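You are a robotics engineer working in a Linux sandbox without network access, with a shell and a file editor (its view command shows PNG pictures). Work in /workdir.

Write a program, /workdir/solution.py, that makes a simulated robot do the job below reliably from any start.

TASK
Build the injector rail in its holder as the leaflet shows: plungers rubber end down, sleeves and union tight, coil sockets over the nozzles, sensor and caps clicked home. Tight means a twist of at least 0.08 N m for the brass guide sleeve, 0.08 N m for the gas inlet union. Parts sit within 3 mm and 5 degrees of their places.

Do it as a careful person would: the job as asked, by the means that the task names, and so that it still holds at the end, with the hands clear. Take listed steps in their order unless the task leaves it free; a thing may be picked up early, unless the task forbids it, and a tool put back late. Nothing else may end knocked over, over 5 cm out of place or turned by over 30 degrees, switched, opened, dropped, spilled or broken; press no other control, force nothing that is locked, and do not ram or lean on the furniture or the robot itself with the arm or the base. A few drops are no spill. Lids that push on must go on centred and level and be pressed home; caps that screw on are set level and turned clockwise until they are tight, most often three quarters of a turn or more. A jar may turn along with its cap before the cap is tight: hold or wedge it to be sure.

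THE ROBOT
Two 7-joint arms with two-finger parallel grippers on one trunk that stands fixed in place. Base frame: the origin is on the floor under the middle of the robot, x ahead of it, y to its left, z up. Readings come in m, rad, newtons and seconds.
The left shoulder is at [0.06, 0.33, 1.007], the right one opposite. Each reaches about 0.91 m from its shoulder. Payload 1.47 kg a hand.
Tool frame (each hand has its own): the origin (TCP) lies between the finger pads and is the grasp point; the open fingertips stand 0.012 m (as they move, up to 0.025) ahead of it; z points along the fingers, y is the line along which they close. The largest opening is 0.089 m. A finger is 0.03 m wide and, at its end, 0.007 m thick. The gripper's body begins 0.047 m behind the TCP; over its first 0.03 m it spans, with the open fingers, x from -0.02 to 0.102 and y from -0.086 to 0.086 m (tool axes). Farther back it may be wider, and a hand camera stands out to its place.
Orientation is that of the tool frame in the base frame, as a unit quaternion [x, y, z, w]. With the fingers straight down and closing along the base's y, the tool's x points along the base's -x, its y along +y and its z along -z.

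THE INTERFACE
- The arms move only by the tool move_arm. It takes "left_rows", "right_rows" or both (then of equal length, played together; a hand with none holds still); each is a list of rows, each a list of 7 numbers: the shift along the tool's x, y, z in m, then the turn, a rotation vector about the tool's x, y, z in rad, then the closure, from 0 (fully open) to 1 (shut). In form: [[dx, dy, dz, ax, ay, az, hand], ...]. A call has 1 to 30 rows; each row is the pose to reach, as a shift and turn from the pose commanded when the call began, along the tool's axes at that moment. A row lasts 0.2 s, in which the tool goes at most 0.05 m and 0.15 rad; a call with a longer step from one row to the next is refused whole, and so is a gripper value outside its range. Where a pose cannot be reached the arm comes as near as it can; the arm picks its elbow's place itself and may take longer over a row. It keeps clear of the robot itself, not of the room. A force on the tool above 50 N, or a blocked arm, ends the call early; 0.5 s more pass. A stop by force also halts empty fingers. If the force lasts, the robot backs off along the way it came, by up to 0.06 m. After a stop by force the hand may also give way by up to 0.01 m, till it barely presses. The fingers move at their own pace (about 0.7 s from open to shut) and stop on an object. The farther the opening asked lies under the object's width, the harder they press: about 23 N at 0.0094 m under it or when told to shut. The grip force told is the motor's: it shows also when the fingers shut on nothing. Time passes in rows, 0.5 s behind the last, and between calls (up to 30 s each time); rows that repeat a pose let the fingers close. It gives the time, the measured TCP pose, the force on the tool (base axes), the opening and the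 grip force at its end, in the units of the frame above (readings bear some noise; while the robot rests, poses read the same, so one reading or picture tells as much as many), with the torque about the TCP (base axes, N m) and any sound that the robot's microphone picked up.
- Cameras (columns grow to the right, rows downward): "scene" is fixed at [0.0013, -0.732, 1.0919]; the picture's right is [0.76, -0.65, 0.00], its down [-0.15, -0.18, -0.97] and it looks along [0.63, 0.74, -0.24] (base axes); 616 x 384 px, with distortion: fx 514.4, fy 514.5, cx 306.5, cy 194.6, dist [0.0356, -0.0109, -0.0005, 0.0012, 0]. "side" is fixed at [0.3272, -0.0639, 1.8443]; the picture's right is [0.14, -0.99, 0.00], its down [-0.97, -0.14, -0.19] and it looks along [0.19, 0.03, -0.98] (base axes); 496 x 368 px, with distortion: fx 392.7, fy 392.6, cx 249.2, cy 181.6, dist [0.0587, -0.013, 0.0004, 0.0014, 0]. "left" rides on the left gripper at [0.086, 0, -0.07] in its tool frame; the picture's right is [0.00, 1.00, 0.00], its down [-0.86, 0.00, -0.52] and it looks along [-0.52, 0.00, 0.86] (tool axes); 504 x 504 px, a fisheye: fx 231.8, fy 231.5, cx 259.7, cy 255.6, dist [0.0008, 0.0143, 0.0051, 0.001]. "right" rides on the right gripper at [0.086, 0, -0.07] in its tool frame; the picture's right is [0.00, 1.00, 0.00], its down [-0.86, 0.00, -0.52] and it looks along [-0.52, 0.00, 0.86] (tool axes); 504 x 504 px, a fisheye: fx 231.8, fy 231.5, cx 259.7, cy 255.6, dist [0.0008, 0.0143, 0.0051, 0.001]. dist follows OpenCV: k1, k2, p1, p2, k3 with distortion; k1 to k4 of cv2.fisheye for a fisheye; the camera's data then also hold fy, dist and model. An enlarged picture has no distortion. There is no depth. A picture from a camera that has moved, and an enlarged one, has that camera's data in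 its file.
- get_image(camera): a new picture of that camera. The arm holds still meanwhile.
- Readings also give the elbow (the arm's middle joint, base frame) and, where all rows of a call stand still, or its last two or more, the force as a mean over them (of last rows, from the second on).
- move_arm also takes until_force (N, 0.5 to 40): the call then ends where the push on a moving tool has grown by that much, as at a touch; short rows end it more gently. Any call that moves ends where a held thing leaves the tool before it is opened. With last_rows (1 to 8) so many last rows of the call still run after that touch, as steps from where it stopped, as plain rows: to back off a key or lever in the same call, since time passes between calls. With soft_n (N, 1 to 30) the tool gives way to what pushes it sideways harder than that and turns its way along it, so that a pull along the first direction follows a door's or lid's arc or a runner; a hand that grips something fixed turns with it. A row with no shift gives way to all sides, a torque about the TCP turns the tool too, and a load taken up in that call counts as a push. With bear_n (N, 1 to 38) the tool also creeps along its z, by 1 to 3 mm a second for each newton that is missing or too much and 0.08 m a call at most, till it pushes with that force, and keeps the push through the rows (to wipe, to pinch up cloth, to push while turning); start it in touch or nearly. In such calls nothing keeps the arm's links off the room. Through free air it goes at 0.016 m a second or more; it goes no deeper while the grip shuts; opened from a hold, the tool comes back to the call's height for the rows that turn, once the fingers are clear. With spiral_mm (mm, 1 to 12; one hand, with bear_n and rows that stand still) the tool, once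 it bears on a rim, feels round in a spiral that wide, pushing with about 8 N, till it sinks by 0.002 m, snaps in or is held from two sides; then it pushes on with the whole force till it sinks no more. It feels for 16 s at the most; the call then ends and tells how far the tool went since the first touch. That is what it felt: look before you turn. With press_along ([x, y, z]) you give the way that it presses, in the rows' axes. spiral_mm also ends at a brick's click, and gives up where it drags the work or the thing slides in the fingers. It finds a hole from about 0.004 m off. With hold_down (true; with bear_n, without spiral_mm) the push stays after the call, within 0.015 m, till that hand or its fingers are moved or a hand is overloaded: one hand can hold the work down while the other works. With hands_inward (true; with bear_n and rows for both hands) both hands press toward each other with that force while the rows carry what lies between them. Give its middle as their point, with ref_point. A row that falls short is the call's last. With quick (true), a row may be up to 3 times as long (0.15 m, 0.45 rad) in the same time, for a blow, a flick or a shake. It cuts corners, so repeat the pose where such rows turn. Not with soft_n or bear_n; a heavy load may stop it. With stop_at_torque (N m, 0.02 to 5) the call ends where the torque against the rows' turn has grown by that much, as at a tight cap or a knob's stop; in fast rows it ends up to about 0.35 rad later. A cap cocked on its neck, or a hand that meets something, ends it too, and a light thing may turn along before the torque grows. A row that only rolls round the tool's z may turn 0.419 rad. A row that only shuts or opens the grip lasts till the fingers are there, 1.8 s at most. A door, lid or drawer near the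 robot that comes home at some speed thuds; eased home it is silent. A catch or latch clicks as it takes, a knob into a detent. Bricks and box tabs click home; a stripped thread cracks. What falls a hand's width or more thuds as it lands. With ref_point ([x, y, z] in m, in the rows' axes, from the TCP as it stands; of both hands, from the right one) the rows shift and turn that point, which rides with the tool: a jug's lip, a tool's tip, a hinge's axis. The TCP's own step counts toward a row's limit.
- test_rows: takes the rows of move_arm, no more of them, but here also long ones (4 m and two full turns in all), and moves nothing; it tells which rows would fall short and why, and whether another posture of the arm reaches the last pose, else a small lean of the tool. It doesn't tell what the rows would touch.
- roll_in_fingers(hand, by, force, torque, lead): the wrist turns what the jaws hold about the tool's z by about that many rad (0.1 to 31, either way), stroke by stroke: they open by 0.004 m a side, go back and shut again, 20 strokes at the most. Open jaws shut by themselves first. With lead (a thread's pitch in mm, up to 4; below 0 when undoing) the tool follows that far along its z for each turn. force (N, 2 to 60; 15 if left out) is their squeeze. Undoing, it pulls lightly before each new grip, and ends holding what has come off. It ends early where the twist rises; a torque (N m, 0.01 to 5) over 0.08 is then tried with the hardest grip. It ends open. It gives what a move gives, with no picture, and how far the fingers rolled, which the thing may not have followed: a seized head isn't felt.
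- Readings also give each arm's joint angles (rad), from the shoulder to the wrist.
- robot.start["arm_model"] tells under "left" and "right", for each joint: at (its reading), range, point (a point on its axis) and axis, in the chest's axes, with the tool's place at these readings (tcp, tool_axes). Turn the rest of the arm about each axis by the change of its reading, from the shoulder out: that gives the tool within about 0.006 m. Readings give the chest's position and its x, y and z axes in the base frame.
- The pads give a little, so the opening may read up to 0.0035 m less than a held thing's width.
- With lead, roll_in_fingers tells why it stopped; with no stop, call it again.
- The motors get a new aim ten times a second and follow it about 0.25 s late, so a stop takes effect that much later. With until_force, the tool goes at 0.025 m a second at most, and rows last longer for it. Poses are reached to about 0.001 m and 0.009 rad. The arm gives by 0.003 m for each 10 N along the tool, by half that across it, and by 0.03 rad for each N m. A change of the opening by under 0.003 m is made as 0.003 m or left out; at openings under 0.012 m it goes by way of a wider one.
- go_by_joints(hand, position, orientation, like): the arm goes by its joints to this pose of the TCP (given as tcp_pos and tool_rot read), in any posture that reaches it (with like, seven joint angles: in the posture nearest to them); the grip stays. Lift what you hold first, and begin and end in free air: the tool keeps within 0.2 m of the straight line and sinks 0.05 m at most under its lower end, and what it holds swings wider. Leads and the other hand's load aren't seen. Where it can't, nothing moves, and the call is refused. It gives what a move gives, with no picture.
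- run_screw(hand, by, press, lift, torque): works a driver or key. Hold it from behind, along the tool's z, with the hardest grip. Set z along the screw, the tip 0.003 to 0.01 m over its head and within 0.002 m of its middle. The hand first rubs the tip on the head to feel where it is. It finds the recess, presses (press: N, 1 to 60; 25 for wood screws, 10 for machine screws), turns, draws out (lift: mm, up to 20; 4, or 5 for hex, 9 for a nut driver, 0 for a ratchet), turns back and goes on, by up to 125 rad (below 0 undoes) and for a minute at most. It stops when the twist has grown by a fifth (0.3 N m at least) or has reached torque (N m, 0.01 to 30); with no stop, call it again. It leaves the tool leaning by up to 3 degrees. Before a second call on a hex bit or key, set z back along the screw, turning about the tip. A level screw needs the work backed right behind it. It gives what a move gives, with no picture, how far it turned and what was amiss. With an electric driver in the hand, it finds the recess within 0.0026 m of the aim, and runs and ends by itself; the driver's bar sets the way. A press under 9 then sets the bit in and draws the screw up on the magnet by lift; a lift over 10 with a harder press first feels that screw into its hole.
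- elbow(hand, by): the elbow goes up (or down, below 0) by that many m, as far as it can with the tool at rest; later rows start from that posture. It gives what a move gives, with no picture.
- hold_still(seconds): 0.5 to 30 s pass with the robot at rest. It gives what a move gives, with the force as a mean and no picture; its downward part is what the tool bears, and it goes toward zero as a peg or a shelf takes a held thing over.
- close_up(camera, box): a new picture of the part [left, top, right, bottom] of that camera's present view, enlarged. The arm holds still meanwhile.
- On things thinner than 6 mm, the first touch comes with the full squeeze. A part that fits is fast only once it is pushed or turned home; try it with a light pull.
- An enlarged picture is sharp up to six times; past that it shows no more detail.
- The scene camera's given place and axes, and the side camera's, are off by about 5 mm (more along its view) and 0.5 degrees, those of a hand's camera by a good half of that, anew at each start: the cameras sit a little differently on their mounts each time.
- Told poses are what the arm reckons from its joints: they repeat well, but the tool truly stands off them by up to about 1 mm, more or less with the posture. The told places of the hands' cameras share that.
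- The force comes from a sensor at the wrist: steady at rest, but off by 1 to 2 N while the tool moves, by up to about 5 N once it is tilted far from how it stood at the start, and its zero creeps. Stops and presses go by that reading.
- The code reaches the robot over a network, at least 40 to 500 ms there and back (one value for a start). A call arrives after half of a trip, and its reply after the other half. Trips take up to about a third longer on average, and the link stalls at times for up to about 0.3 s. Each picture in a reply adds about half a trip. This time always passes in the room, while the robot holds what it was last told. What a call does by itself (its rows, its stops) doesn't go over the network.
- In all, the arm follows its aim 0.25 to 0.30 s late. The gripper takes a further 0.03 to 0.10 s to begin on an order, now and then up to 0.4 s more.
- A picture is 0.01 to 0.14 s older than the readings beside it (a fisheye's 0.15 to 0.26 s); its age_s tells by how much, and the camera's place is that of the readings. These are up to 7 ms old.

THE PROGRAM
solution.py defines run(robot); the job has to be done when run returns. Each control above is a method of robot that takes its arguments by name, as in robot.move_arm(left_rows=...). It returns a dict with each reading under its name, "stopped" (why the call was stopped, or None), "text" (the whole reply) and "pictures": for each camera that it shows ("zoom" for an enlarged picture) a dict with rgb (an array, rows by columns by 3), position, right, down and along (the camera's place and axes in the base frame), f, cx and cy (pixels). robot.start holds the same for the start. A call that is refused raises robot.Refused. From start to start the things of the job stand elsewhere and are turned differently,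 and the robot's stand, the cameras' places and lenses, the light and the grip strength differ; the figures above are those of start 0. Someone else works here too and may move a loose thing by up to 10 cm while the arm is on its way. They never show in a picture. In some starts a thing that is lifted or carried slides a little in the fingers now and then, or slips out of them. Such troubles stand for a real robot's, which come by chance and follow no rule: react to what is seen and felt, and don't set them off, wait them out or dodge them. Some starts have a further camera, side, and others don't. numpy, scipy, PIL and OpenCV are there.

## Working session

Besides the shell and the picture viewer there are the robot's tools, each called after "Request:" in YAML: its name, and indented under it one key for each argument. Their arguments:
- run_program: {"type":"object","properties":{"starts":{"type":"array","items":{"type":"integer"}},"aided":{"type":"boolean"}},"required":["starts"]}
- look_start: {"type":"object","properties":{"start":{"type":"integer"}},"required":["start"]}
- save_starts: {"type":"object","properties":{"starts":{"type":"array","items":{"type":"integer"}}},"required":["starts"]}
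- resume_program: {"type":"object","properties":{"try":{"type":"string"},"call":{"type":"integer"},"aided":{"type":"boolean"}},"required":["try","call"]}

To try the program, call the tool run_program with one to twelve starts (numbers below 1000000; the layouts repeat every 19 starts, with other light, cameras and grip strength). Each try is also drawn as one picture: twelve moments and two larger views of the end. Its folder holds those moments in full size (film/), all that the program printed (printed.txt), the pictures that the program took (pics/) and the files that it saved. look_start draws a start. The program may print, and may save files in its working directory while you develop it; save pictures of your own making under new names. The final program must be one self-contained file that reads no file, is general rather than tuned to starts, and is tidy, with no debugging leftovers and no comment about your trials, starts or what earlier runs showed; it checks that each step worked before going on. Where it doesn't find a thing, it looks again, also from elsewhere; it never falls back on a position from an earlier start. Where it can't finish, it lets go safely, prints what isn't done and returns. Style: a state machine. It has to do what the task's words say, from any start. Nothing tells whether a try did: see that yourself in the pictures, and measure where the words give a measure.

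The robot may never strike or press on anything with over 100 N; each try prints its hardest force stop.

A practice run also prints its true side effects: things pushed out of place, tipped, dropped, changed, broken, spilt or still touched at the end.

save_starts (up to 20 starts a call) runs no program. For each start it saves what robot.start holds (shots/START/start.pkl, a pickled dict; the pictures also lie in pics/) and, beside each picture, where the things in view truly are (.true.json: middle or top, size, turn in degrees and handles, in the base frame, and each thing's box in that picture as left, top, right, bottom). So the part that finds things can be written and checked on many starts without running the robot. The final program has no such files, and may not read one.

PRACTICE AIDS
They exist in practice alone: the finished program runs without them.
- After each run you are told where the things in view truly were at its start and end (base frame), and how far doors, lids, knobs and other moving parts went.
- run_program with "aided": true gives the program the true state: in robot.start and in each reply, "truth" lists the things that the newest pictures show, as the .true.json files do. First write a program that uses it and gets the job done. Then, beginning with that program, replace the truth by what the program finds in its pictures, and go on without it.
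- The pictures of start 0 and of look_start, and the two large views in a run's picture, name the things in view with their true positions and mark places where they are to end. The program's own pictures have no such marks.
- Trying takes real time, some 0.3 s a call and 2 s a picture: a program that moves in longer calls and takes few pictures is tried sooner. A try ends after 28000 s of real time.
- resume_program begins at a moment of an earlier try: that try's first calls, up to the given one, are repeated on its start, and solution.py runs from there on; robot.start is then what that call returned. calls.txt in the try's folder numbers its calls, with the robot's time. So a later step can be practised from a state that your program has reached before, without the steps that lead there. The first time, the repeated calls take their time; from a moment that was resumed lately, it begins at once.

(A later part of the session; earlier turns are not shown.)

```bash
cd /workdir; cat src/c_arm.py src/d_camera.py
```

```text
# ---------------------------------------------------------------- arms

UPPER_ARM, FOREARM, FOREARM_KINK, WRIST_OFFSET, TOOL_LENGTH = 0.2977, 0.3511, 0.222, 0.076, 0.2468
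FULL_OPENING = 0.0888
USUAL_BENCH_HEIGHT = 0.74
DOWNWARD = np.diag([-1.0, 1.0, -1.0])


class Setback(Exception):
    """A step did not go as planned; the state machine takes stock and tries again."""


def tool_axes(yaw, lean=(0.0, 0.0, 0.0)):
    """Fingers down, turned by yaw about the vertical, then leaned by a level rotation vector."""
    return turn(lean) @ turn(UP * yaw) @ DOWNWARD


def yaw_and_lean(axes):
    upright = shortest_turn(UP, -axes[:, 2])
    return heading((upright.T @ axes @ DOWNWARD)[:, 0]), turn_vector(upright)


def closure_for(opening):
    """The gripper order that gives this opening."""
    return float(np.clip(1 - opening / FULL_OPENING, 0, 1))


def between(start, corners, step):
    """Poses along straight lines from the start through the corners, a row's step apart."""
    poses = []
    for corner in corners:
        swing = turn_vector(start.R.T @ corner.R)
        count = int(np.ceil(max(np.linalg.norm(corner.p - start.p) / step, np.linalg.norm(swing) / 0.13, 1e-9)))
        poses += [Pose(start.p + (corner.p - start.p) * part, start.R @ turn(swing * part))
                  for part in np.arange(1, count + 1) / count]
        start = corner
    return poses


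class Arm:
    """One arm with its gripper: what it can reach, and its moves. Heights count from the bench as it finds it."""

    def __init__(self, robot, hand, readings):
        self.robot, self.hand, self.readings = robot, hand, readings
        self.side = 1 if hand == "left" else -1
        self.told_shoulder = np.add(readings["chest position"], robot.start["arm_model"][hand]["point"][1])
        self.bench = USUAL_BENCH_HEIGHT
        self.closure = 0.0

    def reading(self, name):
        return np.array(self.readings[f"{self.hand}_{name}"])

    def told_pose(self):
        return Pose(self.reading("tcp_pos"), Rotation.from_quat(self.reading("tool_rot")).as_matrix())

    @property
    def pose(self):
        return self.told_pose().shifted(-UP * self.bench)

    @property
    def shoulder(self):
        return self.told_shoulder - UP * self.bench

    @property
    def width(self):
        return float(self.reading("width"))

    @property
    def twist(self):
        """How far the upper arm has rolled; it wanders as the arm moves about."""
        return abs(self.reading("joint angles")[2])

    def call(self, control, **arguments):
        reply = getattr(self.robot, control)(**arguments)
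        self.readings.update(reply)
        return reply

    def posture(self, places, axes, swivel=0.0):
        """For tool poses: the reach to spare, the roll of the last joint, the bend of the wrist and its place."""
        ahead = axes[..., 2]
        flange = places - TOOL_LENGTH * ahead
        forearm = unit(flange - self.shoulder)
        for _ in range(6):
            out = unit(forearm - (forearm * ahead).sum(-1, keepdims=True) * ahead)
            line = flange - WRIST_OFFSET * out - self.shoulder
            span = np.linalg.norm(line, axis=-1, keepdims=True)
            line = line / span
            rise = unit(UP - line[..., 2:] * line)
            rise = np.cos(swivel) * rise + np.sin(swivel) * self.side * np.cross(rise, line)
            cosine = (FOREARM ** 2 + span ** 2 - UPPER_ARM ** 2) / (2 * FOREARM * span)
            dip = np.arccos(np.clip(cosine, -1, 1)) + FOREARM_KINK
            forearm = unit(forearm + np.cos(dip) * line - np.sin(dip) * rise)
        roll = np.arctan2(-(out * axes[..., 1]).sum(-1), (out * axes[..., 0]).sum(-1))
        bend = np.arccos(np.clip((forearm * ahead).sum(-1), -1, 1))
        return UPPER_ARM + FOREARM - span[..., 0], roll, bend, flange - WRIST_OFFSET * out

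    def strain(self, places, axes):
        """For tool poses: 0 where the arm is at ease, more near its limits and infinite beyond them."""
        spare, roll, bend, _ = self.posture(places, axes)
        margins = np.array([(spare - 0.004) / 0.04, (0.45 - spare) / 0.08, (2.85 - np.abs(roll)) / 0.7,
                            (bend - 0.33) / 0.3, (2.5 - bend) / 0.4])
        return np.where(margins.min(0) > 0, (np.maximum(1 - margins, 0) ** 2).sum(0), np.inf)

    def way(self, start, goal, roll):
        """Poses along a straight line that turn the way round which keeps the last joint off its stops."""
        (yaw0, lean0), (yaw1, lean1) = yaw_and_lean(start.R), yaw_and_lean(goal.R)
        ways = []
        for swing in (yaw1 - yaw0 + np.pi) % (2 * np.pi) - np.pi + 2 * np.pi * np.array([0, -1, 1]):
            count = int(np.ceil((abs(swing) + np.linalg.norm(lean1 - lean0)) / 0.9 + 1e-9))
            poses = [Pose(start.p + (goal.p - start.p) * part,
                          tool_axes(yaw0 + swing * part, lean0 + (lean1 - lean0) * part))
                     for part in np.arange(count + 1) / count]
            rolls = self.posture(np.array([pose.p for pose in poses]), np.array([pose.R for pose in poses]), 0.4)[1]
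            end = np.unwrap(np.r_[roll, rolls])[-1]
            ways.append((abs(end) + 0.03 * abs(swing), end, poses[1:]))
        return min(ways, key=lambda way: way[0])[1:]

    def route(self, goals):
        """The corners of a path from here through the goals."""
        poses, roll = [self.pose], -self.side * self.reading("joint angles")[6]
        for goal in goals:
            roll, more = self.way(poses[-1], goal, roll)
            poses += more
        return poses[1:]

    def rows(self, poses):
        here = self.pose.inverse()
        steps = [here @ pose for pose in poses]
        return {f"{self.hand}_rows": [[*step.p, *turn_vector(step.R), self.closure] for step in steps]}

    def follow(self, corners, step, **options):
        """Goes along straight lines through the corners and comes to rest; stops where a call is stopped."""
        poses = between(self.pose, corners, step) + [corners[-1]] * 2
        while True:
            reply = self.call("move_arm", **self.rows(poses[:24]), **options)
            poses = poses[24:]
            if reply["stopped"] or not poses:
                return reply

    def go_by_joints(self, goal):
        """Goes to a pose near the shoulder, in the posture that has the elbow up."""
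        like = [-self.side * heading(goal.p - self.shoulder), -0.6, 0.0, 2.3, 0.0, 1.4,
                -self.side * self.posture(goal.p, goal.R)[1]]
        self.call("go_by_joints", hand=self.hand, position=list(goal.p + UP * self.bench),
                  orientation=list(Rotation.from_matrix(goal.R).as_quat()), like=like)

    def set_opening(self, opening):
        self.closure = closure_for(opening)
        return self.call("move_arm", **self.rows([self.pose]))


# ---------------------------------------------------------------- pictures

# Each colour as its log red/green, log blue/green and log green beside the bench's, and how far these spread.
COLOURS = {
    "bench": ((0, 0, -0.05), (0.05, 0.04, 0.25)),
    "steel": ((0.22, 0.16, 0.45), (0.06, 0.07, 0.35)),
    "black": ((0.26, 0.19, -0.6), (0.08, 0.07, 0.28)),
    "wood": ((0.62, -0.08, -0.05), (0.1, 0.08, 0.3)),
    "brass": ((0.42, -0.4, 0.3), (0.09, 0.13, 0.4)),
    "red": ((1.15, -0.15, -0.7), (0.22, 0.15, 0.4)),
    "blue": ((-0.35, 0.8, -0.1), (0.25, 0.22, 0.45)),
}
COLOUR_INDEX = {colour: index for index, colour in enumerate(COLOURS)}
SHINY = ("steel", "brass")


def told_pose(picture):
    axes = np.array([picture["right"], picture["down"], picture["along"]]).T
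    return Pose(picture["position"], Rotation.from_matrix(axes).as_matrix())


class View:
    """An enlarged picture from a hand camera."""

    def __init__(self, picture, eye):
        self.rgb, self.eye, self.told = picture["rgb"], eye, told_pose(picture)
        self.f, self.centre = picture["f"], np.array([picture["cx"], picture["cy"]])
        self.size = np.array(self.rgb.shape[1::-1])
        self.fingers = finger_shape(eye.arm.width)

    @cached_property
    def pose(self):
        return (self.told @ self.eye.correction).shifted(-UP * self.eye.arm.bench)

    @cached_property
    def tool(self):
        return (self.told @ self.eye.mount.inverse()).shifted(-UP * self.eye.arm.bench)

    def forget(self, *names):
        for name in names:
            vars(self).pop(name, None)

    def project(self, points):
        local = self.pose.to_local(points)
        return local[..., :2] / np.maximum(local[..., 2:], 1e-4) * self.f + self.centre

    def holds(self, pixels, margin=0):
        inside = (pixels >= margin) & (pixels <= self.size - 1 - margin)
        return inside[..., 0] & inside[..., 1]

    def rays(self, pixels):
        return np.concatenate([(pixels - self.centre) / self.f, np.ones_like(pixels[..., :1])], -1)

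    def on_bench(self, pixels):
        """Where the rays through these pixels meet the bench."""
        pose = self.pose
        rays = self.rays(pixels) @ pose.R.T
        return pose.p - rays * pose.p[2] / np.minimum(rays[..., 2:], -1e-3)

    def from_above(self, image, corner, pitch, size, blend=cv2.INTER_LINEAR):
        """A level rectangle of an image of this view, with x along the columns and y along the rows."""
        pose = self.pose
        lens = np.array([[self.f, 0, self.centre[0]], [0, self.f, self.centre[1]], [0, 0, 1]])
        warp = lens @ pose.R.T @ np.array([EX * pitch, EY * pitch, corner - pose.p]).T
        return cv2.warpPerspective(image, warp, size, flags=cv2.WARP_INVERSE_MAP | blend)

    def mask(self, solids, pose, grow=0):
        """The pixels that these solids cover."""
        mask = np.zeros(self.rgb.shape[:2], np.uint8)
        for solid in solids:
            corners = pose.to_world(solid.corners)
            ahead = self.pose.to_local(corners)[:, 2] > 0.01
            if ahead.sum() > 2:
                hull = cv2.convexHull(np.round(self.project(corners[ahead])).astype(np.int32))
                cv2.fillConvexPoly(mask, hull, 1)
        return cv2.dilate(mask, np.ones((2 * grow + 1,) * 2, np.uint8)) > 0

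    def tints(self):
        tones = np.log(cv2.GaussianBlur(self.rgb.astype(np.float32), (0, 0), 0.9) + 6)
        return np.dstack([tones[..., 0] - tones[..., 1], tones[..., 2] - tones[..., 1], tones[..., 1]])

    @cached_property
    def likeness(self):
        """For each colour, how much each pixel speaks for it (100) or against it (-100); 0 on the hand."""
        tints = self.tints()
        coarse = np.ascontiguousarray(tints[::4, ::4])
        bench = (np.abs(coarse[..., :2] - self.eye.bench_tint) < 0.09).all(2)
        usual = np.median(coarse[bench], 0) if bench.sum() > 50 else np.r_[self.eye.bench_tint, 4.6]
        weight = (np.abs(coarse - usual) < (0.1, 0.1, 0.6)).all(2).astype(np.float32)
        local = ((cv2.GaussianBlur(coarse * weight[..., None], (0, 0), 7) + 1e-3 * usual)
                 / (cv2.GaussianBlur(weight, (0, 0), 7)[..., None] + 1e-3))
        tints -= cv2.resize(local.astype(np.float32), tuple(self.size))
        gaps = np.array([np.sqrt(np.square(tints - np.float32(centre)) @ np.float32(spread) ** -2)
                         for centre, spread in COLOURS.values()])
        rival = np.minimum(np.minimum(gaps[0], 3.5), gaps.min(0) + 1.5)
        likeness = np.clip((rival - gaps) / 1.5, -1, 1)
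        likeness[0] = np.clip((3 - gaps[0]) / 1.5, -1, 1)
        likeness[:, self.mask(self.fingers.solids, self.tool, 3)] = 0
        return (likeness * 100).astype(np.int8)

    def explain(self, thing):
        """Pixels that a known thing accounts for say nothing about other things."""
        for colour in set(thing.shape.colours):
            solids = [solid for solid, own in zip(thing.shape.solids, thing.shape.colours) if own == colour]
            covered = self.mask(solids, thing.pose, 2 + int(self.f / 200))
            if (thing.kind, colour) in ((HOLDER, "black"), (BLOCK, "wood"), (RAIL, "steel")):
                covered &= self.likeness[1:].max(0) <= np.maximum(self.likeness[COLOUR_INDEX[colour]], 30)
            self.likeness[:, covered] = 0


class Eye:
    """A hand camera."""

    def __init__(self, arm, picture):
        self.arm, self.lens = arm, {key: picture[key] for key in ("f", "cx", "cy", "dist")}
        self.size = np.array(picture["rgb"].shape[1::-1])
        self.mount = arm.told_pose().inverse() @ told_pose(picture)
        self.correction = Pose()
        self.bench_tint = None

    def pixel(self, direction):
        """Where a direction in the camera's axes falls in its fisheye picture."""
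        angle = angle_between(direction, UP)
        bent = angle * (1 + self.lens["dist"] @ angle ** np.array([2, 4, 6, 8]))
        return np.array([self.lens["cx"], self.lens["cy"]]) + self.lens["f"] * bent * unit(direction[:2])

    def enlarge(self, direction, half_angle):
        half = np.clip(half_angle * self.lens["f"], self.size[0] / 12, self.size[0] / 4)
        middle = np.clip(self.pixel(direction), half, self.size - half - 1)
        frame = [int(round(value)) for value in (*(middle - half), *(middle + half))]
        return View(self.arm.robot.close_up(camera=self.arm.hand, box=frame)["pictures"]["zoom"], self)

    def wide_view(self):
        """The widest picture that the fingers hardly reach into."""
        return self.enlarge(np.array([0, -0.29, 1]), 0.52)

    def close_view(self, point, radius):
        """A picture of what lies within this radius of a point."""
        direction = (self.arm.pose @ self.mount @ self.correction).to_local(point)
        return self.enlarge(direction, radius / np.linalg.norm(direction))

    def calibrate(self, views):
        """Finds the bench's tint and height and the camera's true seat, from the marks on the bench."""
        tints = np.vstack([view.tints()[::6, ::6, :2].reshape(-1, 2) for view in views])
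        self.bench_tint = np.median(tints[tints[:, 0] < np.percentile(tints[:, 0], 60)], 0)
        for search, wobble in ((20, False), (5, True)):
            matches = match_marks(views, search)
            if len(matches) < 60:
                raise Setback(f"the {self.arm.hand} camera finds too few marks on the bench")
            self._adjust(views, matches, wobble)
            for view in views:
                view.forget("pose", "tool", *["likeness"] * wobble)

    def _adjust(self, views, matches, wobble):
        """Makes matched rays meet on the bench; with wobble each view may be off a little by itself."""
        places, axes = np.array([view.told.p for view in views]), np.array([view.told.R for view in views])

        def misses(values):
            errors = values[:6] + (values[7:].reshape(-1, 6) if wobble else np.zeros((len(views), 6)))
            eyes, turned = places + np.einsum("nij,nj->ni", axes, errors[:, :3]), axes @ turn(errors[:, 3:])
            spots = []
            for columns in (matches[:, :4], matches[:, 4:]):
                view = columns[:, 0].astype(int)
                rays = np.einsum("nij,nj->ni", turned[view], columns[:, 1:])
                spots.append(eyes[view, :2] + rays[:, :2] * (values[6] - eyes[view, 2:]) / rays[:, 2:])
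            miss = (spots[0] - spots[1]).ravel() / (0.3 * MM)
            return np.r_[miss / (1 + miss ** 2) ** 0.25, (values[7:].reshape(-1, 2, 3) / [[3e-4], [1e-3]]).ravel()]

        guess = np.r_[self.correction.p, turn_vector(self.correction.R), self.arm.bench, [0] * 6 * len(views) * wobble]
        best = least_squares(misses, guess, x_scale=1e-3, ftol=1e-4).x
        self.correction, self.arm.bench = Pose(best[:3], turn(best[3:6])), best[6]


def match_marks(views, search, half=16, pitch=0.7 * MM, reach=0.48):
    """Pairs of (view, ray) that point at the same scratch on the bench."""
    grains, masks, matches = [], [], []
    for view in views:
        bench = cv2.morphologyEx((view.likeness[0] > 0).astype(np.uint8), cv2.MORPH_CLOSE, np.ones((5, 5)))
        masks.append(cv2.erode(bench, np.ones((31, 31)), borderValue=0))
        red = np.log(view.rgb[..., 0].astype(np.float32) + 3)
        grains.append(cv2.GaussianBlur(red, (0, 0), 0.8) - cv2.GaussianBlur(red, (0, 0), 4))

    def patch(index, spot, width):
        return views[index].from_above(grains[index], spot - width * pitch * (EX + EY), pitch, (2 * width + 1,) * 2)

    for first, view in enumerate(views):
        marks = cv2.goodFeaturesToTrack(grains[first], 45, 0.02, 22, mask=masks[first], blockSize=11)
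        for spot in [] if marks is None else view.on_bench(marks[:, 0].astype(float)):
            for second, other in enumerate(views):
                pixel = other.project(spot)
                if (second == first or max(np.linalg.norm(spot - each.pose.p) for each in (view, other)) > reach
                        or not other.holds(pixel) or not masks[second][int(pixel[1]), int(pixel[0])]):
                    continue
                peak = sharp_peak(cv2.matchTemplate(patch(second, spot, half + search), patch(first, spot, half),
                                                    cv2.TM_CCOEFF_NORMED))
                if peak is not None:
                    twin = spot + np.r_[peak - search, 0] * pitch
                    matches.append([first, *view.rays(view.project(spot)), second, *other.rays(other.project(twin))])
    return np.array(matches)


def sharp_peak(scores):
    """The column and row of the highest score, to a fraction, if it is high and falls off to all sides."""
    _, best, _, (column, row) = cv2.minMaxLoc(scores)
    if best < 0.72 or not (0 < column < len(scores) - 1 and 0 < row < len(scores) - 1):
        return None
    near = scores[row - 1:row + 2, column - 1:column + 2]
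    slope = np.array([near[1, 2] - near[1, 0], near[2, 1] - near[0, 1]]) / 2
    twist = (near[2, 2] + near[0, 0] - near[0, 2] - near[2, 0]) / 4
    bend = np.array([[near[1, 2] + near[1, 0] - 2 * best, twist], [twist, near[2, 1] + near[0, 1] - 2 * best]])
    return (column, row) - np.linalg.solve(bend, slope) if np.linalg.eigvalsh(bend)[1] < -0.008 else None
```

```bash
cd /workdir; cat src/e_vision.py src/f_scene.py
```

```text
# ---------------------------------------------------------------- measuring things by their edges

def edge_marks(view, thing, reach, covers, pivot):
    """For each edge point in sight: the offsets and strengths of the picture's edges across it, its weight,
    how its offset grows with a shift and a turn about the pivot, and the size of a pixel there."""
    camera = view.pose
    points, tangents, lengths = thing.shape.edges_seen(thing.pose.to_local(camera.p))
    points, tangents = thing.pose.to_world(points), tangents @ thing.pose.R.T
    keep = view.holds(view.project(points), 4)
    covers = [(cover.shape, cover.pose) for cover in covers if cover is not thing
              and np.linalg.norm(cover.middle - thing.middle) < cover.shape.radius + thing.shape.radius + 0.06]
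    for shape, pose in [(view.fingers, view.tool), *covers]:
        keep[keep] = ~shape.hides(pose.to_local(points[keep]), pose.to_local(camera.p),
                                  0.5 * MM if shape is view.fingers else -0.2 * MM)
    if keep.sum() < 8:
        return None
    points, tangents, lengths = points[keep], tangents[keep], lengths[keep]
    pixels, sight = view.project(points), unit(points - camera.p)
    across = np.cross(sight, tangents)
    weights = lengths * np.linalg.norm(across, axis=1)
    across = unit(across)
    along = unit(view.project(points + 1e-4 * tangents) - pixels)
    normal = np.c_[-along[:, 1], along[:, 0]]
    gain = ((view.project(points + 1e-4 * across) - pixels) * normal).sum(1) / 1e-4
    gain = np.where(np.abs(gain) < 1, 1, gain)

    step = max(0.5, np.median(np.abs(gain)) * 0.1 * MM)
    steps = np.arange(-(count := int(reach * np.median(np.abs(gain)) / step) + 8), count + 1) * step
    lines = pixels[:, None] + steps[:, None] * normal[:, None]
    profile = sum(np.sqrt(cv2.remap(view.rgb, (lines + side * along[:, None]).astype(np.float32), None,
                                    cv2.INTER_LINEAR, borderMode=cv2.BORDER_REPLICATE) + np.float32(4))
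                  for side in np.array([-2, 0, 2]) * step) / 3
    kernel = np.arange(-5, 6) * np.exp(-np.arange(-5, 6) ** 2 / 6)
    slope = np.linalg.norm(cv2.filter2D(profile, -1, kernel[None] / kernel[6:].sum()), axis=2)
    before, here, after = slope[:, :-2], slope[:, 1:-1], slope[:, 2:]
    strength = np.where((here > before) & (here >= after), here ** 2 / (here ** 2 + 0.5), 0)
    offsets = steps[1:-1] + step * (after - before) / (2 * np.maximum(2 * here - before - after, 1e-6))
    best = np.argsort(-strength * np.exp(-(steps[1:-1] / steps[-1]) ** 2), axis=1)[:, :6]
    return (np.take_along_axis(offsets, best, 1) / gain[:, None], np.take_along_axis(strength, best, 1), weights,
            np.c_[across, np.cross(points - pivot, across)], 1 / np.abs(gain))


def fit_edges(thing, views, spread, axes=np.eye(3), reach=4 * MM, covers=(), riders=()):
    """Moves a thing, with any that ride on it, onto their edges in the views. spread tells how far it may shift
    and turn along the axes. Gives the fitted thing and the share of the edges that the pictures show."""
    expected, thing = thing, Thing(thing.kind, thing.pose)
    freedoms = np.kron(np.eye(2), axes) * np.maximum(spread, 1e-6)
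    share = 0.0
    for blurs in ((reach / 4, reach / 6, reach / 9), (0.5 * MM, 0.4 * MM, 0.3 * MM), (0.25 * MM,) * 4):
        group = [thing, *(Thing(rider.kind, thing.pose @ expected.pose.inverse() @ rider.pose) for rider in riders)]
        marks = [edge_marks(view, member, reach, [*covers, *group], thing.middle) for view in views for member in group]
        marks = [mark for mark in marks if mark is not None]
        if not marks:
            return thing, 0.0
        offsets, strength, lengths, rates, pixel = (np.concatenate(column) for column in zip(*marks))
        weights = lengths * min(1 / (2 * MM), 30 * len(views) ** 0.5 / lengths.sum())

        def support(change, blur):
            misses = offsets - (change @ rates.T)[..., None]
            return strength * np.exp(-0.5 * misses ** 2 / (blur ** 2 + (0.5 * pixel[:, None]) ** 2))

        change = np.zeros(6)
        if reach > 2 * MM:
            loosest = np.argsort(spread[:3])[1:]
            trials = grid(*[np.linspace(-0.75, 0.75, 9) * reach] * 2) @ np.c_[axes.T[loosest], np.zeros((2, 3))]
            change = trials[np.argmax(support(trials, reach / 8).max(2) @ lengths)]
        strayed = np.linalg.solve(freedoms, np.r_[thing.middle - expected.middle,
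                                                  turn_vector(thing.pose.R @ expected.pose.R.T)])
        for blur in np.repeat(blurs, 3):
            pulls = support(change, blur)
            total = pulls.sum(1)
            aims = (pulls * offsets).sum(1) / (total + 1e-9)
            scaled = rates @ freedoms
            trust = scaled.T * weights * total / (total + 0.15) / (0.3 * MM) ** 2
            change = freedoms @ np.linalg.solve(trust @ scaled + np.eye(6), trust @ aims - strayed)
        thing.pose = thing.pose.turned(turn(change[3:]), thing.middle).shifted(change[:3])
        share = support(change, 0.4 * MM).max(1) @ lengths / lengths.sum()
        reach = 1.5 * MM
    return thing, float(share)


# ---------------------------------------------------------------- finding things by their colours

MAP_CORNER, MAP_PITCH, MAP_SIZE = np.array([0.2, -0.7, 0.0]), 2 * MM, (420, 700)
SIGHT_RANGE = 0.48


def colour_map(views, colours, height):
    """How much the views agree on these colours at this height, over the whole bench."""
    total, weight = np.zeros((2, *MAP_SIZE[::-1]), np.float32)
    for view in views:
        likeness = view.likeness[[COLOUR_INDEX[colour] for colour in colours]].max(0)
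        seen = view.from_above((likeness.astype(np.int16) + 150).astype(np.uint8), MAP_CORNER + UP * height,
                               MAP_PITCH, MAP_SIZE, cv2.INTER_NEAREST)
        reach = np.sqrt(max(SIGHT_RANGE ** 2 - (view.pose.p[2] - height) ** 2, 0))
        below = np.round((view.pose.p - MAP_CORNER)[:2] / MAP_PITCH).astype(int)
        near = cv2.circle(np.zeros_like(seen), below.tolist(), int(reach / MAP_PITCH), 1, -1) * (seen > 0)
        total += (seen - np.float32(150)) * near
        weight += near
    return total / (weight + 0.2) / 100


def map_points(rows, columns):
    return MAP_CORNER + np.c_[columns, rows, np.zeros(len(rows))] * MAP_PITCH


def colour_agreement(shape, pose, shifts, views):
    """For each shift of the pose: how much colour the shape accounts for, and how well it agrees, from -1 to 1."""
    points, normals, colours = (column[::max(1, len(shape.skin[0]) // 400)] for column in shape.skin)
    index, shiny = np.array([COLOUR_INDEX[colour] for colour in colours]), np.isin(colours, SHINY)
    points, normals = pose.to_world(points), normals @ pose.R.T
    total, weight = np.zeros((2, len(shifts)))
    for view in views:
        sight = unit(view.pose.p - points)
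        facing = (sight * normals).sum(1)
        mirrors_bench = 2 * facing * normals[:, 2] < sight[:, 2]
        seen = (facing > 0) & ~(shiny & mirrors_bench)
        pixels = view.project(points[seen] + shifts[:, None])
        inside = view.holds(pixels)
        columns, rows = np.moveaxis(np.where(inside[..., None], pixels + 0.5, 0).astype(int), -1, 0)
        total += (view.likeness[index[seen], rows, columns] * inside) @ facing[seen] / 100
        weight += inside @ facing[seen]
    return total, total / (weight + 1)


def match_colours(kind, rest, spot, views):
    """The place and heading near a spot at which a kind's colours fit best: how much, how well, and the pose."""
    stride, swing = max(3 * MM, kind.shape.radius / 12), np.pi / 9
    spins = not (kind.turned and abs(rest.axis[2]) > 0.9)
    best, yaws = (-np.inf,), np.arange(18 if spins else 1) * swing
    while stride > MM:
        shifts, before = np.c_[grid(*[np.arange(-2, 3) * stride] * 2), np.zeros(25)], best[0]
        for yaw in yaws:
            pose = Pose(spot, turn(UP * yaw)) @ rest
            total, agreement = colour_agreement(kind.shape, pose, shifts, views)
            i = np.argmax(total)
            if total[i] > best[0] + 1e-6:
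                best = total[i], agreement[i], pose.shifted(shifts[i]), spot + shifts[i], yaw
        if best[0] < before + 0.02 * abs(best[0]) + 1:
            stride, swing = stride / 2, swing / 2
        spot, yaws = best[3], best[4] + swing / 2 * np.array([-1, 0, 1] if spins else [0])
    return best[:3]


def views_of(points, views, most):
    """The nearest views that show one of these points."""
    showing = [view for view in views if view.holds(view.project(points), 8).any()]
    return sorted(showing, key=lambda view: np.linalg.norm(view.pose.p - points.mean(0)))[:most]


# ---------------------------------------------------------------- what is where

ON_A_FLOOR = np.array([5 * MM, 5 * MM, 0.7 * MM, 0.003, 0.003, 0.2])
IN_A_SEAT = np.array([1 * MM, 1 * MM, 2 * MM, 0.02, 0.02, 0.2])


def upright_prism(mask, z0, z1):
    """The convex outline of a mask over the bench, as a solid between two heights."""
    hull = cv2.approxPolyDP(cv2.convexHull(cv2.findNonZero(mask.astype(np.uint8))), 2, True)[:, 0]
    return Solid(*(map_points(hull[:, 1], hull[:, 0]) / MM + UP * z for z in (z0, z1)))


class Scene:
    """The bench with the things on it. Its top is at z = 0."""

    def __init__(self):
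        self.things = []
        self.bench = None
        self.seats = [Seat(step, place, self) for step in STEPS for place in step.places]

    def all(self, kind):
        return [thing for thing in self.things if thing.kind is kind]

    def missing(self):
        return [kind for kind in KINDS if len(self.all(kind)) < kind.count]

    def built(self):
        """The parts that are home, the rail first."""
        return [seat.part for seat in self.seats if seat.part]

    def loose(self):
        return [thing for thing in self.things if thing.kind in (RAIL, *SMALL_PARTS) and thing not in self.built()]

    def outline_bench(self, views):
        agreement = colour_map(views, ["bench"], 0.0)
        top = cv2.morphologyEx((agreement > 0.5).astype(np.uint8), cv2.MORPH_OPEN, np.ones((9, 9)))
        self.bench = Shape(bench=[upright_prism(top, -1000, 1000)])

    def find_leaflet(self, views):
        """The leaflet is the broadest white on the bench; its foot is the straight edge that faces the robot."""
        agreement = colour_map(views, ["steel"], 0.0)
        rows, columns = np.nonzero(agreement > 0.2)
        paper = np.zeros(agreement.shape, np.uint8)
        paper[rows, columns] = self.bench.distance(map_points(rows, columns)) < 0
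        paper = cv2.morphologyEx(cv2.morphologyEx(paper, cv2.MORPH_CLOSE, np.ones((5, 5))), cv2.MORPH_OPEN, np.ones((5, 5)))
        count, labels, sizes, _ = cv2.connectedComponentsWithStats(paper)
        if count < 2 or sizes[1:, cv2.CC_STAT_AREA].max() * MAP_PITCH ** 2 < 0.012:
            return
        paper = labels == 1 + np.argmax(sizes[1:, cv2.CC_STAT_AREA])
        rows = np.flatnonzero(paper.any(1))
        front = paper[rows].argmax(1)
        apart = len(rows) // 3
        slope = np.median((front[apart:] - front[:-apart]) / apart)
        offset = np.median(front - slope * rows)
        ends = rows[np.abs(front - slope * rows - offset) < 3][[0, -1]]
        right, left = map_points(ends, slope * ends + offset)
        guess = Thing(LEAFLET, Pose((left + right) / 2, turn(UP * heading(right - left))))
        self.add(fit_edges(guess, views, ON_A_FLOOR, reach=12 * MM)[0], views)

    def outline_clutter(self, views):
        """Adds whatever large things the views have left unexplained, to keep clear of."""
        agreement = colour_map(views, ["bench"], 10 * MM)
        other = cv2.morphologyEx((agreement < -0.2).astype(np.uint8), cv2.MORPH_CLOSE, np.ones((5, 5)))
        count, labels = cv2.connectedComponents(cv2.morphologyEx(other, cv2.MORPH_OPEN, np.ones((27, 27))))
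        for label in range(1, count):
            spread = other & cv2.dilate((labels == label).astype(np.uint8), np.ones((25, 25)))
            self.add(Thing(Kind("clutter", 0, Shape(spacing=5, steel=[upright_prism(spread, 0, 25)])), Pose()), views)

    def add(self, thing, views):
        self.things.append(thing)
        for view in views:
            view.explain(thing)

    def explain(self, views):
        """Blanks what the views show of known things and of the room round the bench."""
        for view in views:
            pixels = grid(*(np.arange(2, size, 4) for size in view.size[::-1]))[:, ::-1].astype(float)
            beyond = (self.bench.distance(view.on_bench(pixels)) > -4 * MM).reshape(-1, (view.size[0] + 1) // 4)
            view.likeness[:, cv2.resize(beyond.astype(np.uint8), tuple(view.size)) > 0] = 0
            for thing in self.things:
                view.explain(thing)

    def floor(self, kind, rest, spot):
        """The height on which a part would rest at a spot."""
        floors = [0.0]
        for thing in self.things if kind in SMALL_PARTS else ():
            x, y, _ = np.abs(thing.pose.to_local(spot)) / MM
            if thing.kind is BLOCK and x < 90 and y < 26:
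                slim = kind in (PLUNGER, SENSOR) and abs(rest.axis[2]) > 0.9
                in_hole = slim and np.hypot(np.subtract(BLOCK_HOLES, x), y).min() < 7
                floors.append(BLOCK_HOLE_FLOOR + 2 * (kind is SENSOR) if in_hole else BLOCK_HEIGHT)
            elif thing.kind is RAIL and x < 120 and y < 17:
                floors.append(round(thing.pose.p[2] / MM) + RAIL_HEIGHT)
            elif thing.kind is HOLDER and x < 150 and y < 31.2:
                floors.append(HOLDER_FLOOR)
        return max(floors) * MM

    @staticmethod
    def hints(kind, rest, views):
        """Spots at which the views show a kind's colours, at the height that they have in this rest."""
        points, normals, colours = kind.shape.skin
        top = normals @ rest.R[2] > 0.4
        points = rest.to_world(points[top])
        width = points[:, :2].std(0).mean() / MAP_PITCH
        spots = []
        for lift in (0, 9 * MM) if kind is PLUNGER and rest is kind.rests[0] else (0,):
            agreement = colour_map(views, set(colours[top]), points[:, 2].mean() + lift)
            smooth = cv2.GaussianBlur(np.maximum(agreement, 0), (0, 0), 0.6 * width)
            peaks = (smooth == cv2.dilate(smooth, np.ones((2 * int(width) + 3,) * 2))) & (smooth > 0.2)
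            coloured = map_points(*np.nonzero(agreement > 0.5))
            for spot in map_points(*np.nonzero(peaks))[np.argsort(-smooth[peaks])[:2 * kind.count + 2]]:
                for _ in range(0 if kind in SMALL_PARTS else 4):
                    spot = np.vstack([spot, coloured[np.linalg.norm(coloured - spot, axis=1) < kind.shape.radius]]).mean(0)
                if all(np.linalg.norm(spot - other) > 5 * MM for other in spots):
                    spots.append(spot)
        return spots

    def guesses(self, kind, views):
        """Poses in which a kind's colours fit the views, with how much they account for; the best first."""
        guesses = []
        for rest in kind.rests:
            for spot in self.hints(kind, rest, views):
                near = views_of(spot + rest.to_world(kind.shape.corners), views, 6 if kind in SMALL_PARTS else 12)
                around = np.c_[grid(*[(-7 * MM, 0, 7 * MM)] * 2), np.zeros(9)] + spot
                for floor in {self.floor(kind, rest, point) for point in around}:
                    total, agreement, pose = match_colours(kind, rest, spot + UP * floor, near)
                    if agreement > 0.2:
                        guesses.append((total, Thing(kind, pose), rest, floor, near))
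        return sorted(guesses, key=lambda guess: -guess[0])

    def finds(self, kind, views):
        """Fitted things of a kind, each with how sure it is; the surest first."""
        finds = []
        for total, guess, rest, floor, near in self.guesses(kind, views):
            if any(sureness > 0.3 and total < 0.75 * other_total and np.linalg.norm(other.middle - guess.middle) < 0.015
                   for sureness, other_total, other in finds):
                continue
            ways = 1 if kind.turned and abs(rest.axis[2]) > 0.9 else 4 if kind is COIL else 2
            for _ in range(ways):
                guess.pose = guess.pose.turned(turn(UP * 2 * np.pi / ways), guess.middle)
                thing, share = fit_edges(guess, near[:5], ON_A_FLOOR, reach=7 * MM + kind.shape.radius / 60,
                                         covers=self.things)
                agreement = colour_agreement(kind.shape, thing.pose, np.zeros((1, 3)), near)[1][0]
                if abs(self.floor(kind, rest, thing.middle) - floor) < MM:
                    finds.append((share * max(agreement, 0) ** 0.5, total, thing))
        return sorted(finds, key=lambda find: -find[0])

    def search(self, views, kinds):
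        """Adds the missing things of these kinds that the explained views show."""
        for kind in kinds:
            for sureness, _, thing in self.finds(kind, views) if len(self.all(kind)) < kind.count else ():
                if sureness > 0.2 and len(self.all(kind)) < kind.count and not self.overlaps(thing):
                    self.add(thing, views)

    def search_seats(self, views):
        """Adds missing parts that have fallen into an open seat of theirs."""
        first_open = next((seat.kind for seat in self.seats if not seat.part), None)
        for seat in self.seats:
            if seat.kind is first_open and seat.kind in self.missing() and not seat.part:
                guess = Thing(seat.kind, seat.pose.shifted(UP * seat.slack))
                thing, share = fit_edges(guess, views, IN_A_SEAT, covers=self.things)
                if share > 0.55 and not any(seat.holds(other) for other in self.loose()):
                    self.add(thing, views)

    def overlaps(self, thing):
        core = thing.middle + 0.7 * (thing.pose.to_world(thing.shape.cloud[::7]) - thing.middle)
        return any(other.shape.distance(other.pose.to_local(core)).min() < -MM for other in self.things
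                   if other.kind is not BLOCK or thing.kind not in (PLUNGER, SENSOR))

    def blockers(self, shape, pose, margin, besides=()):
        """The things that come within a margin of a shape at this pose."""
        corners = pose.to_world(shape.corners)
        low, high = corners.min(0) - margin, corners.max(0) + margin
        for thing in self.things:
            if thing not in besides and np.linalg.norm(thing.middle - np.clip(thing.middle, low, high)) < thing.shape.radius:
                points = thing.pose.to_world(thing.shape.cloud)
                points = points[((points > low) & (points < high)).all(1)]
                if len(points) and shape.distance(pose.to_local(points)).min() < margin:
                    yield thing

    def fits(self, shape, pose, margin, besides=(), above_bench=0.8 * MM):
        return (pose.to_world(shape.corners)[:, 2].min() > above_bench
                and not any(self.blockers(shape, pose, margin, besides)))

    def hand_fits(self, arm, tool, opening, margin, besides=(), above_bench=0.8 * MM):
        wrist = Pose(arm.posture(tool.p, tool.R)[3])
        return (self.fits(hand_shape(opening), tool, margin, besides, above_bench)
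                and self.fits(WRIST, wrist, 10 * MM, above_bench=10 * MM))

    def has_room(self, shape, pose, moving):
        """Whether a shape would rest well within the bench and clear of all but the thing that is being moved."""
        return (self.bench.distance(pose.to_world(shape.corners)).max() < -0.02
                and not any(self.blockers(shape, pose, 0.02, [moving])))

    def free_spots(self, besides):
        """Spots on the near part of the bench, each with the room that there is round it."""
        spots = grid(np.arange(0.3, 0.7, 0.02), np.arange(-0.5, 0.51, 0.02), [0.0])
        room = -self.bench.distance(spots)
        for thing in self.things:
            if thing not in besides:
                points = thing.pose.to_world(thing.shape.cloud[::9])[:, :2]
                room = np.minimum(room, cKDTree(points).query(spots[:, :2])[0])
        return spots, room
```

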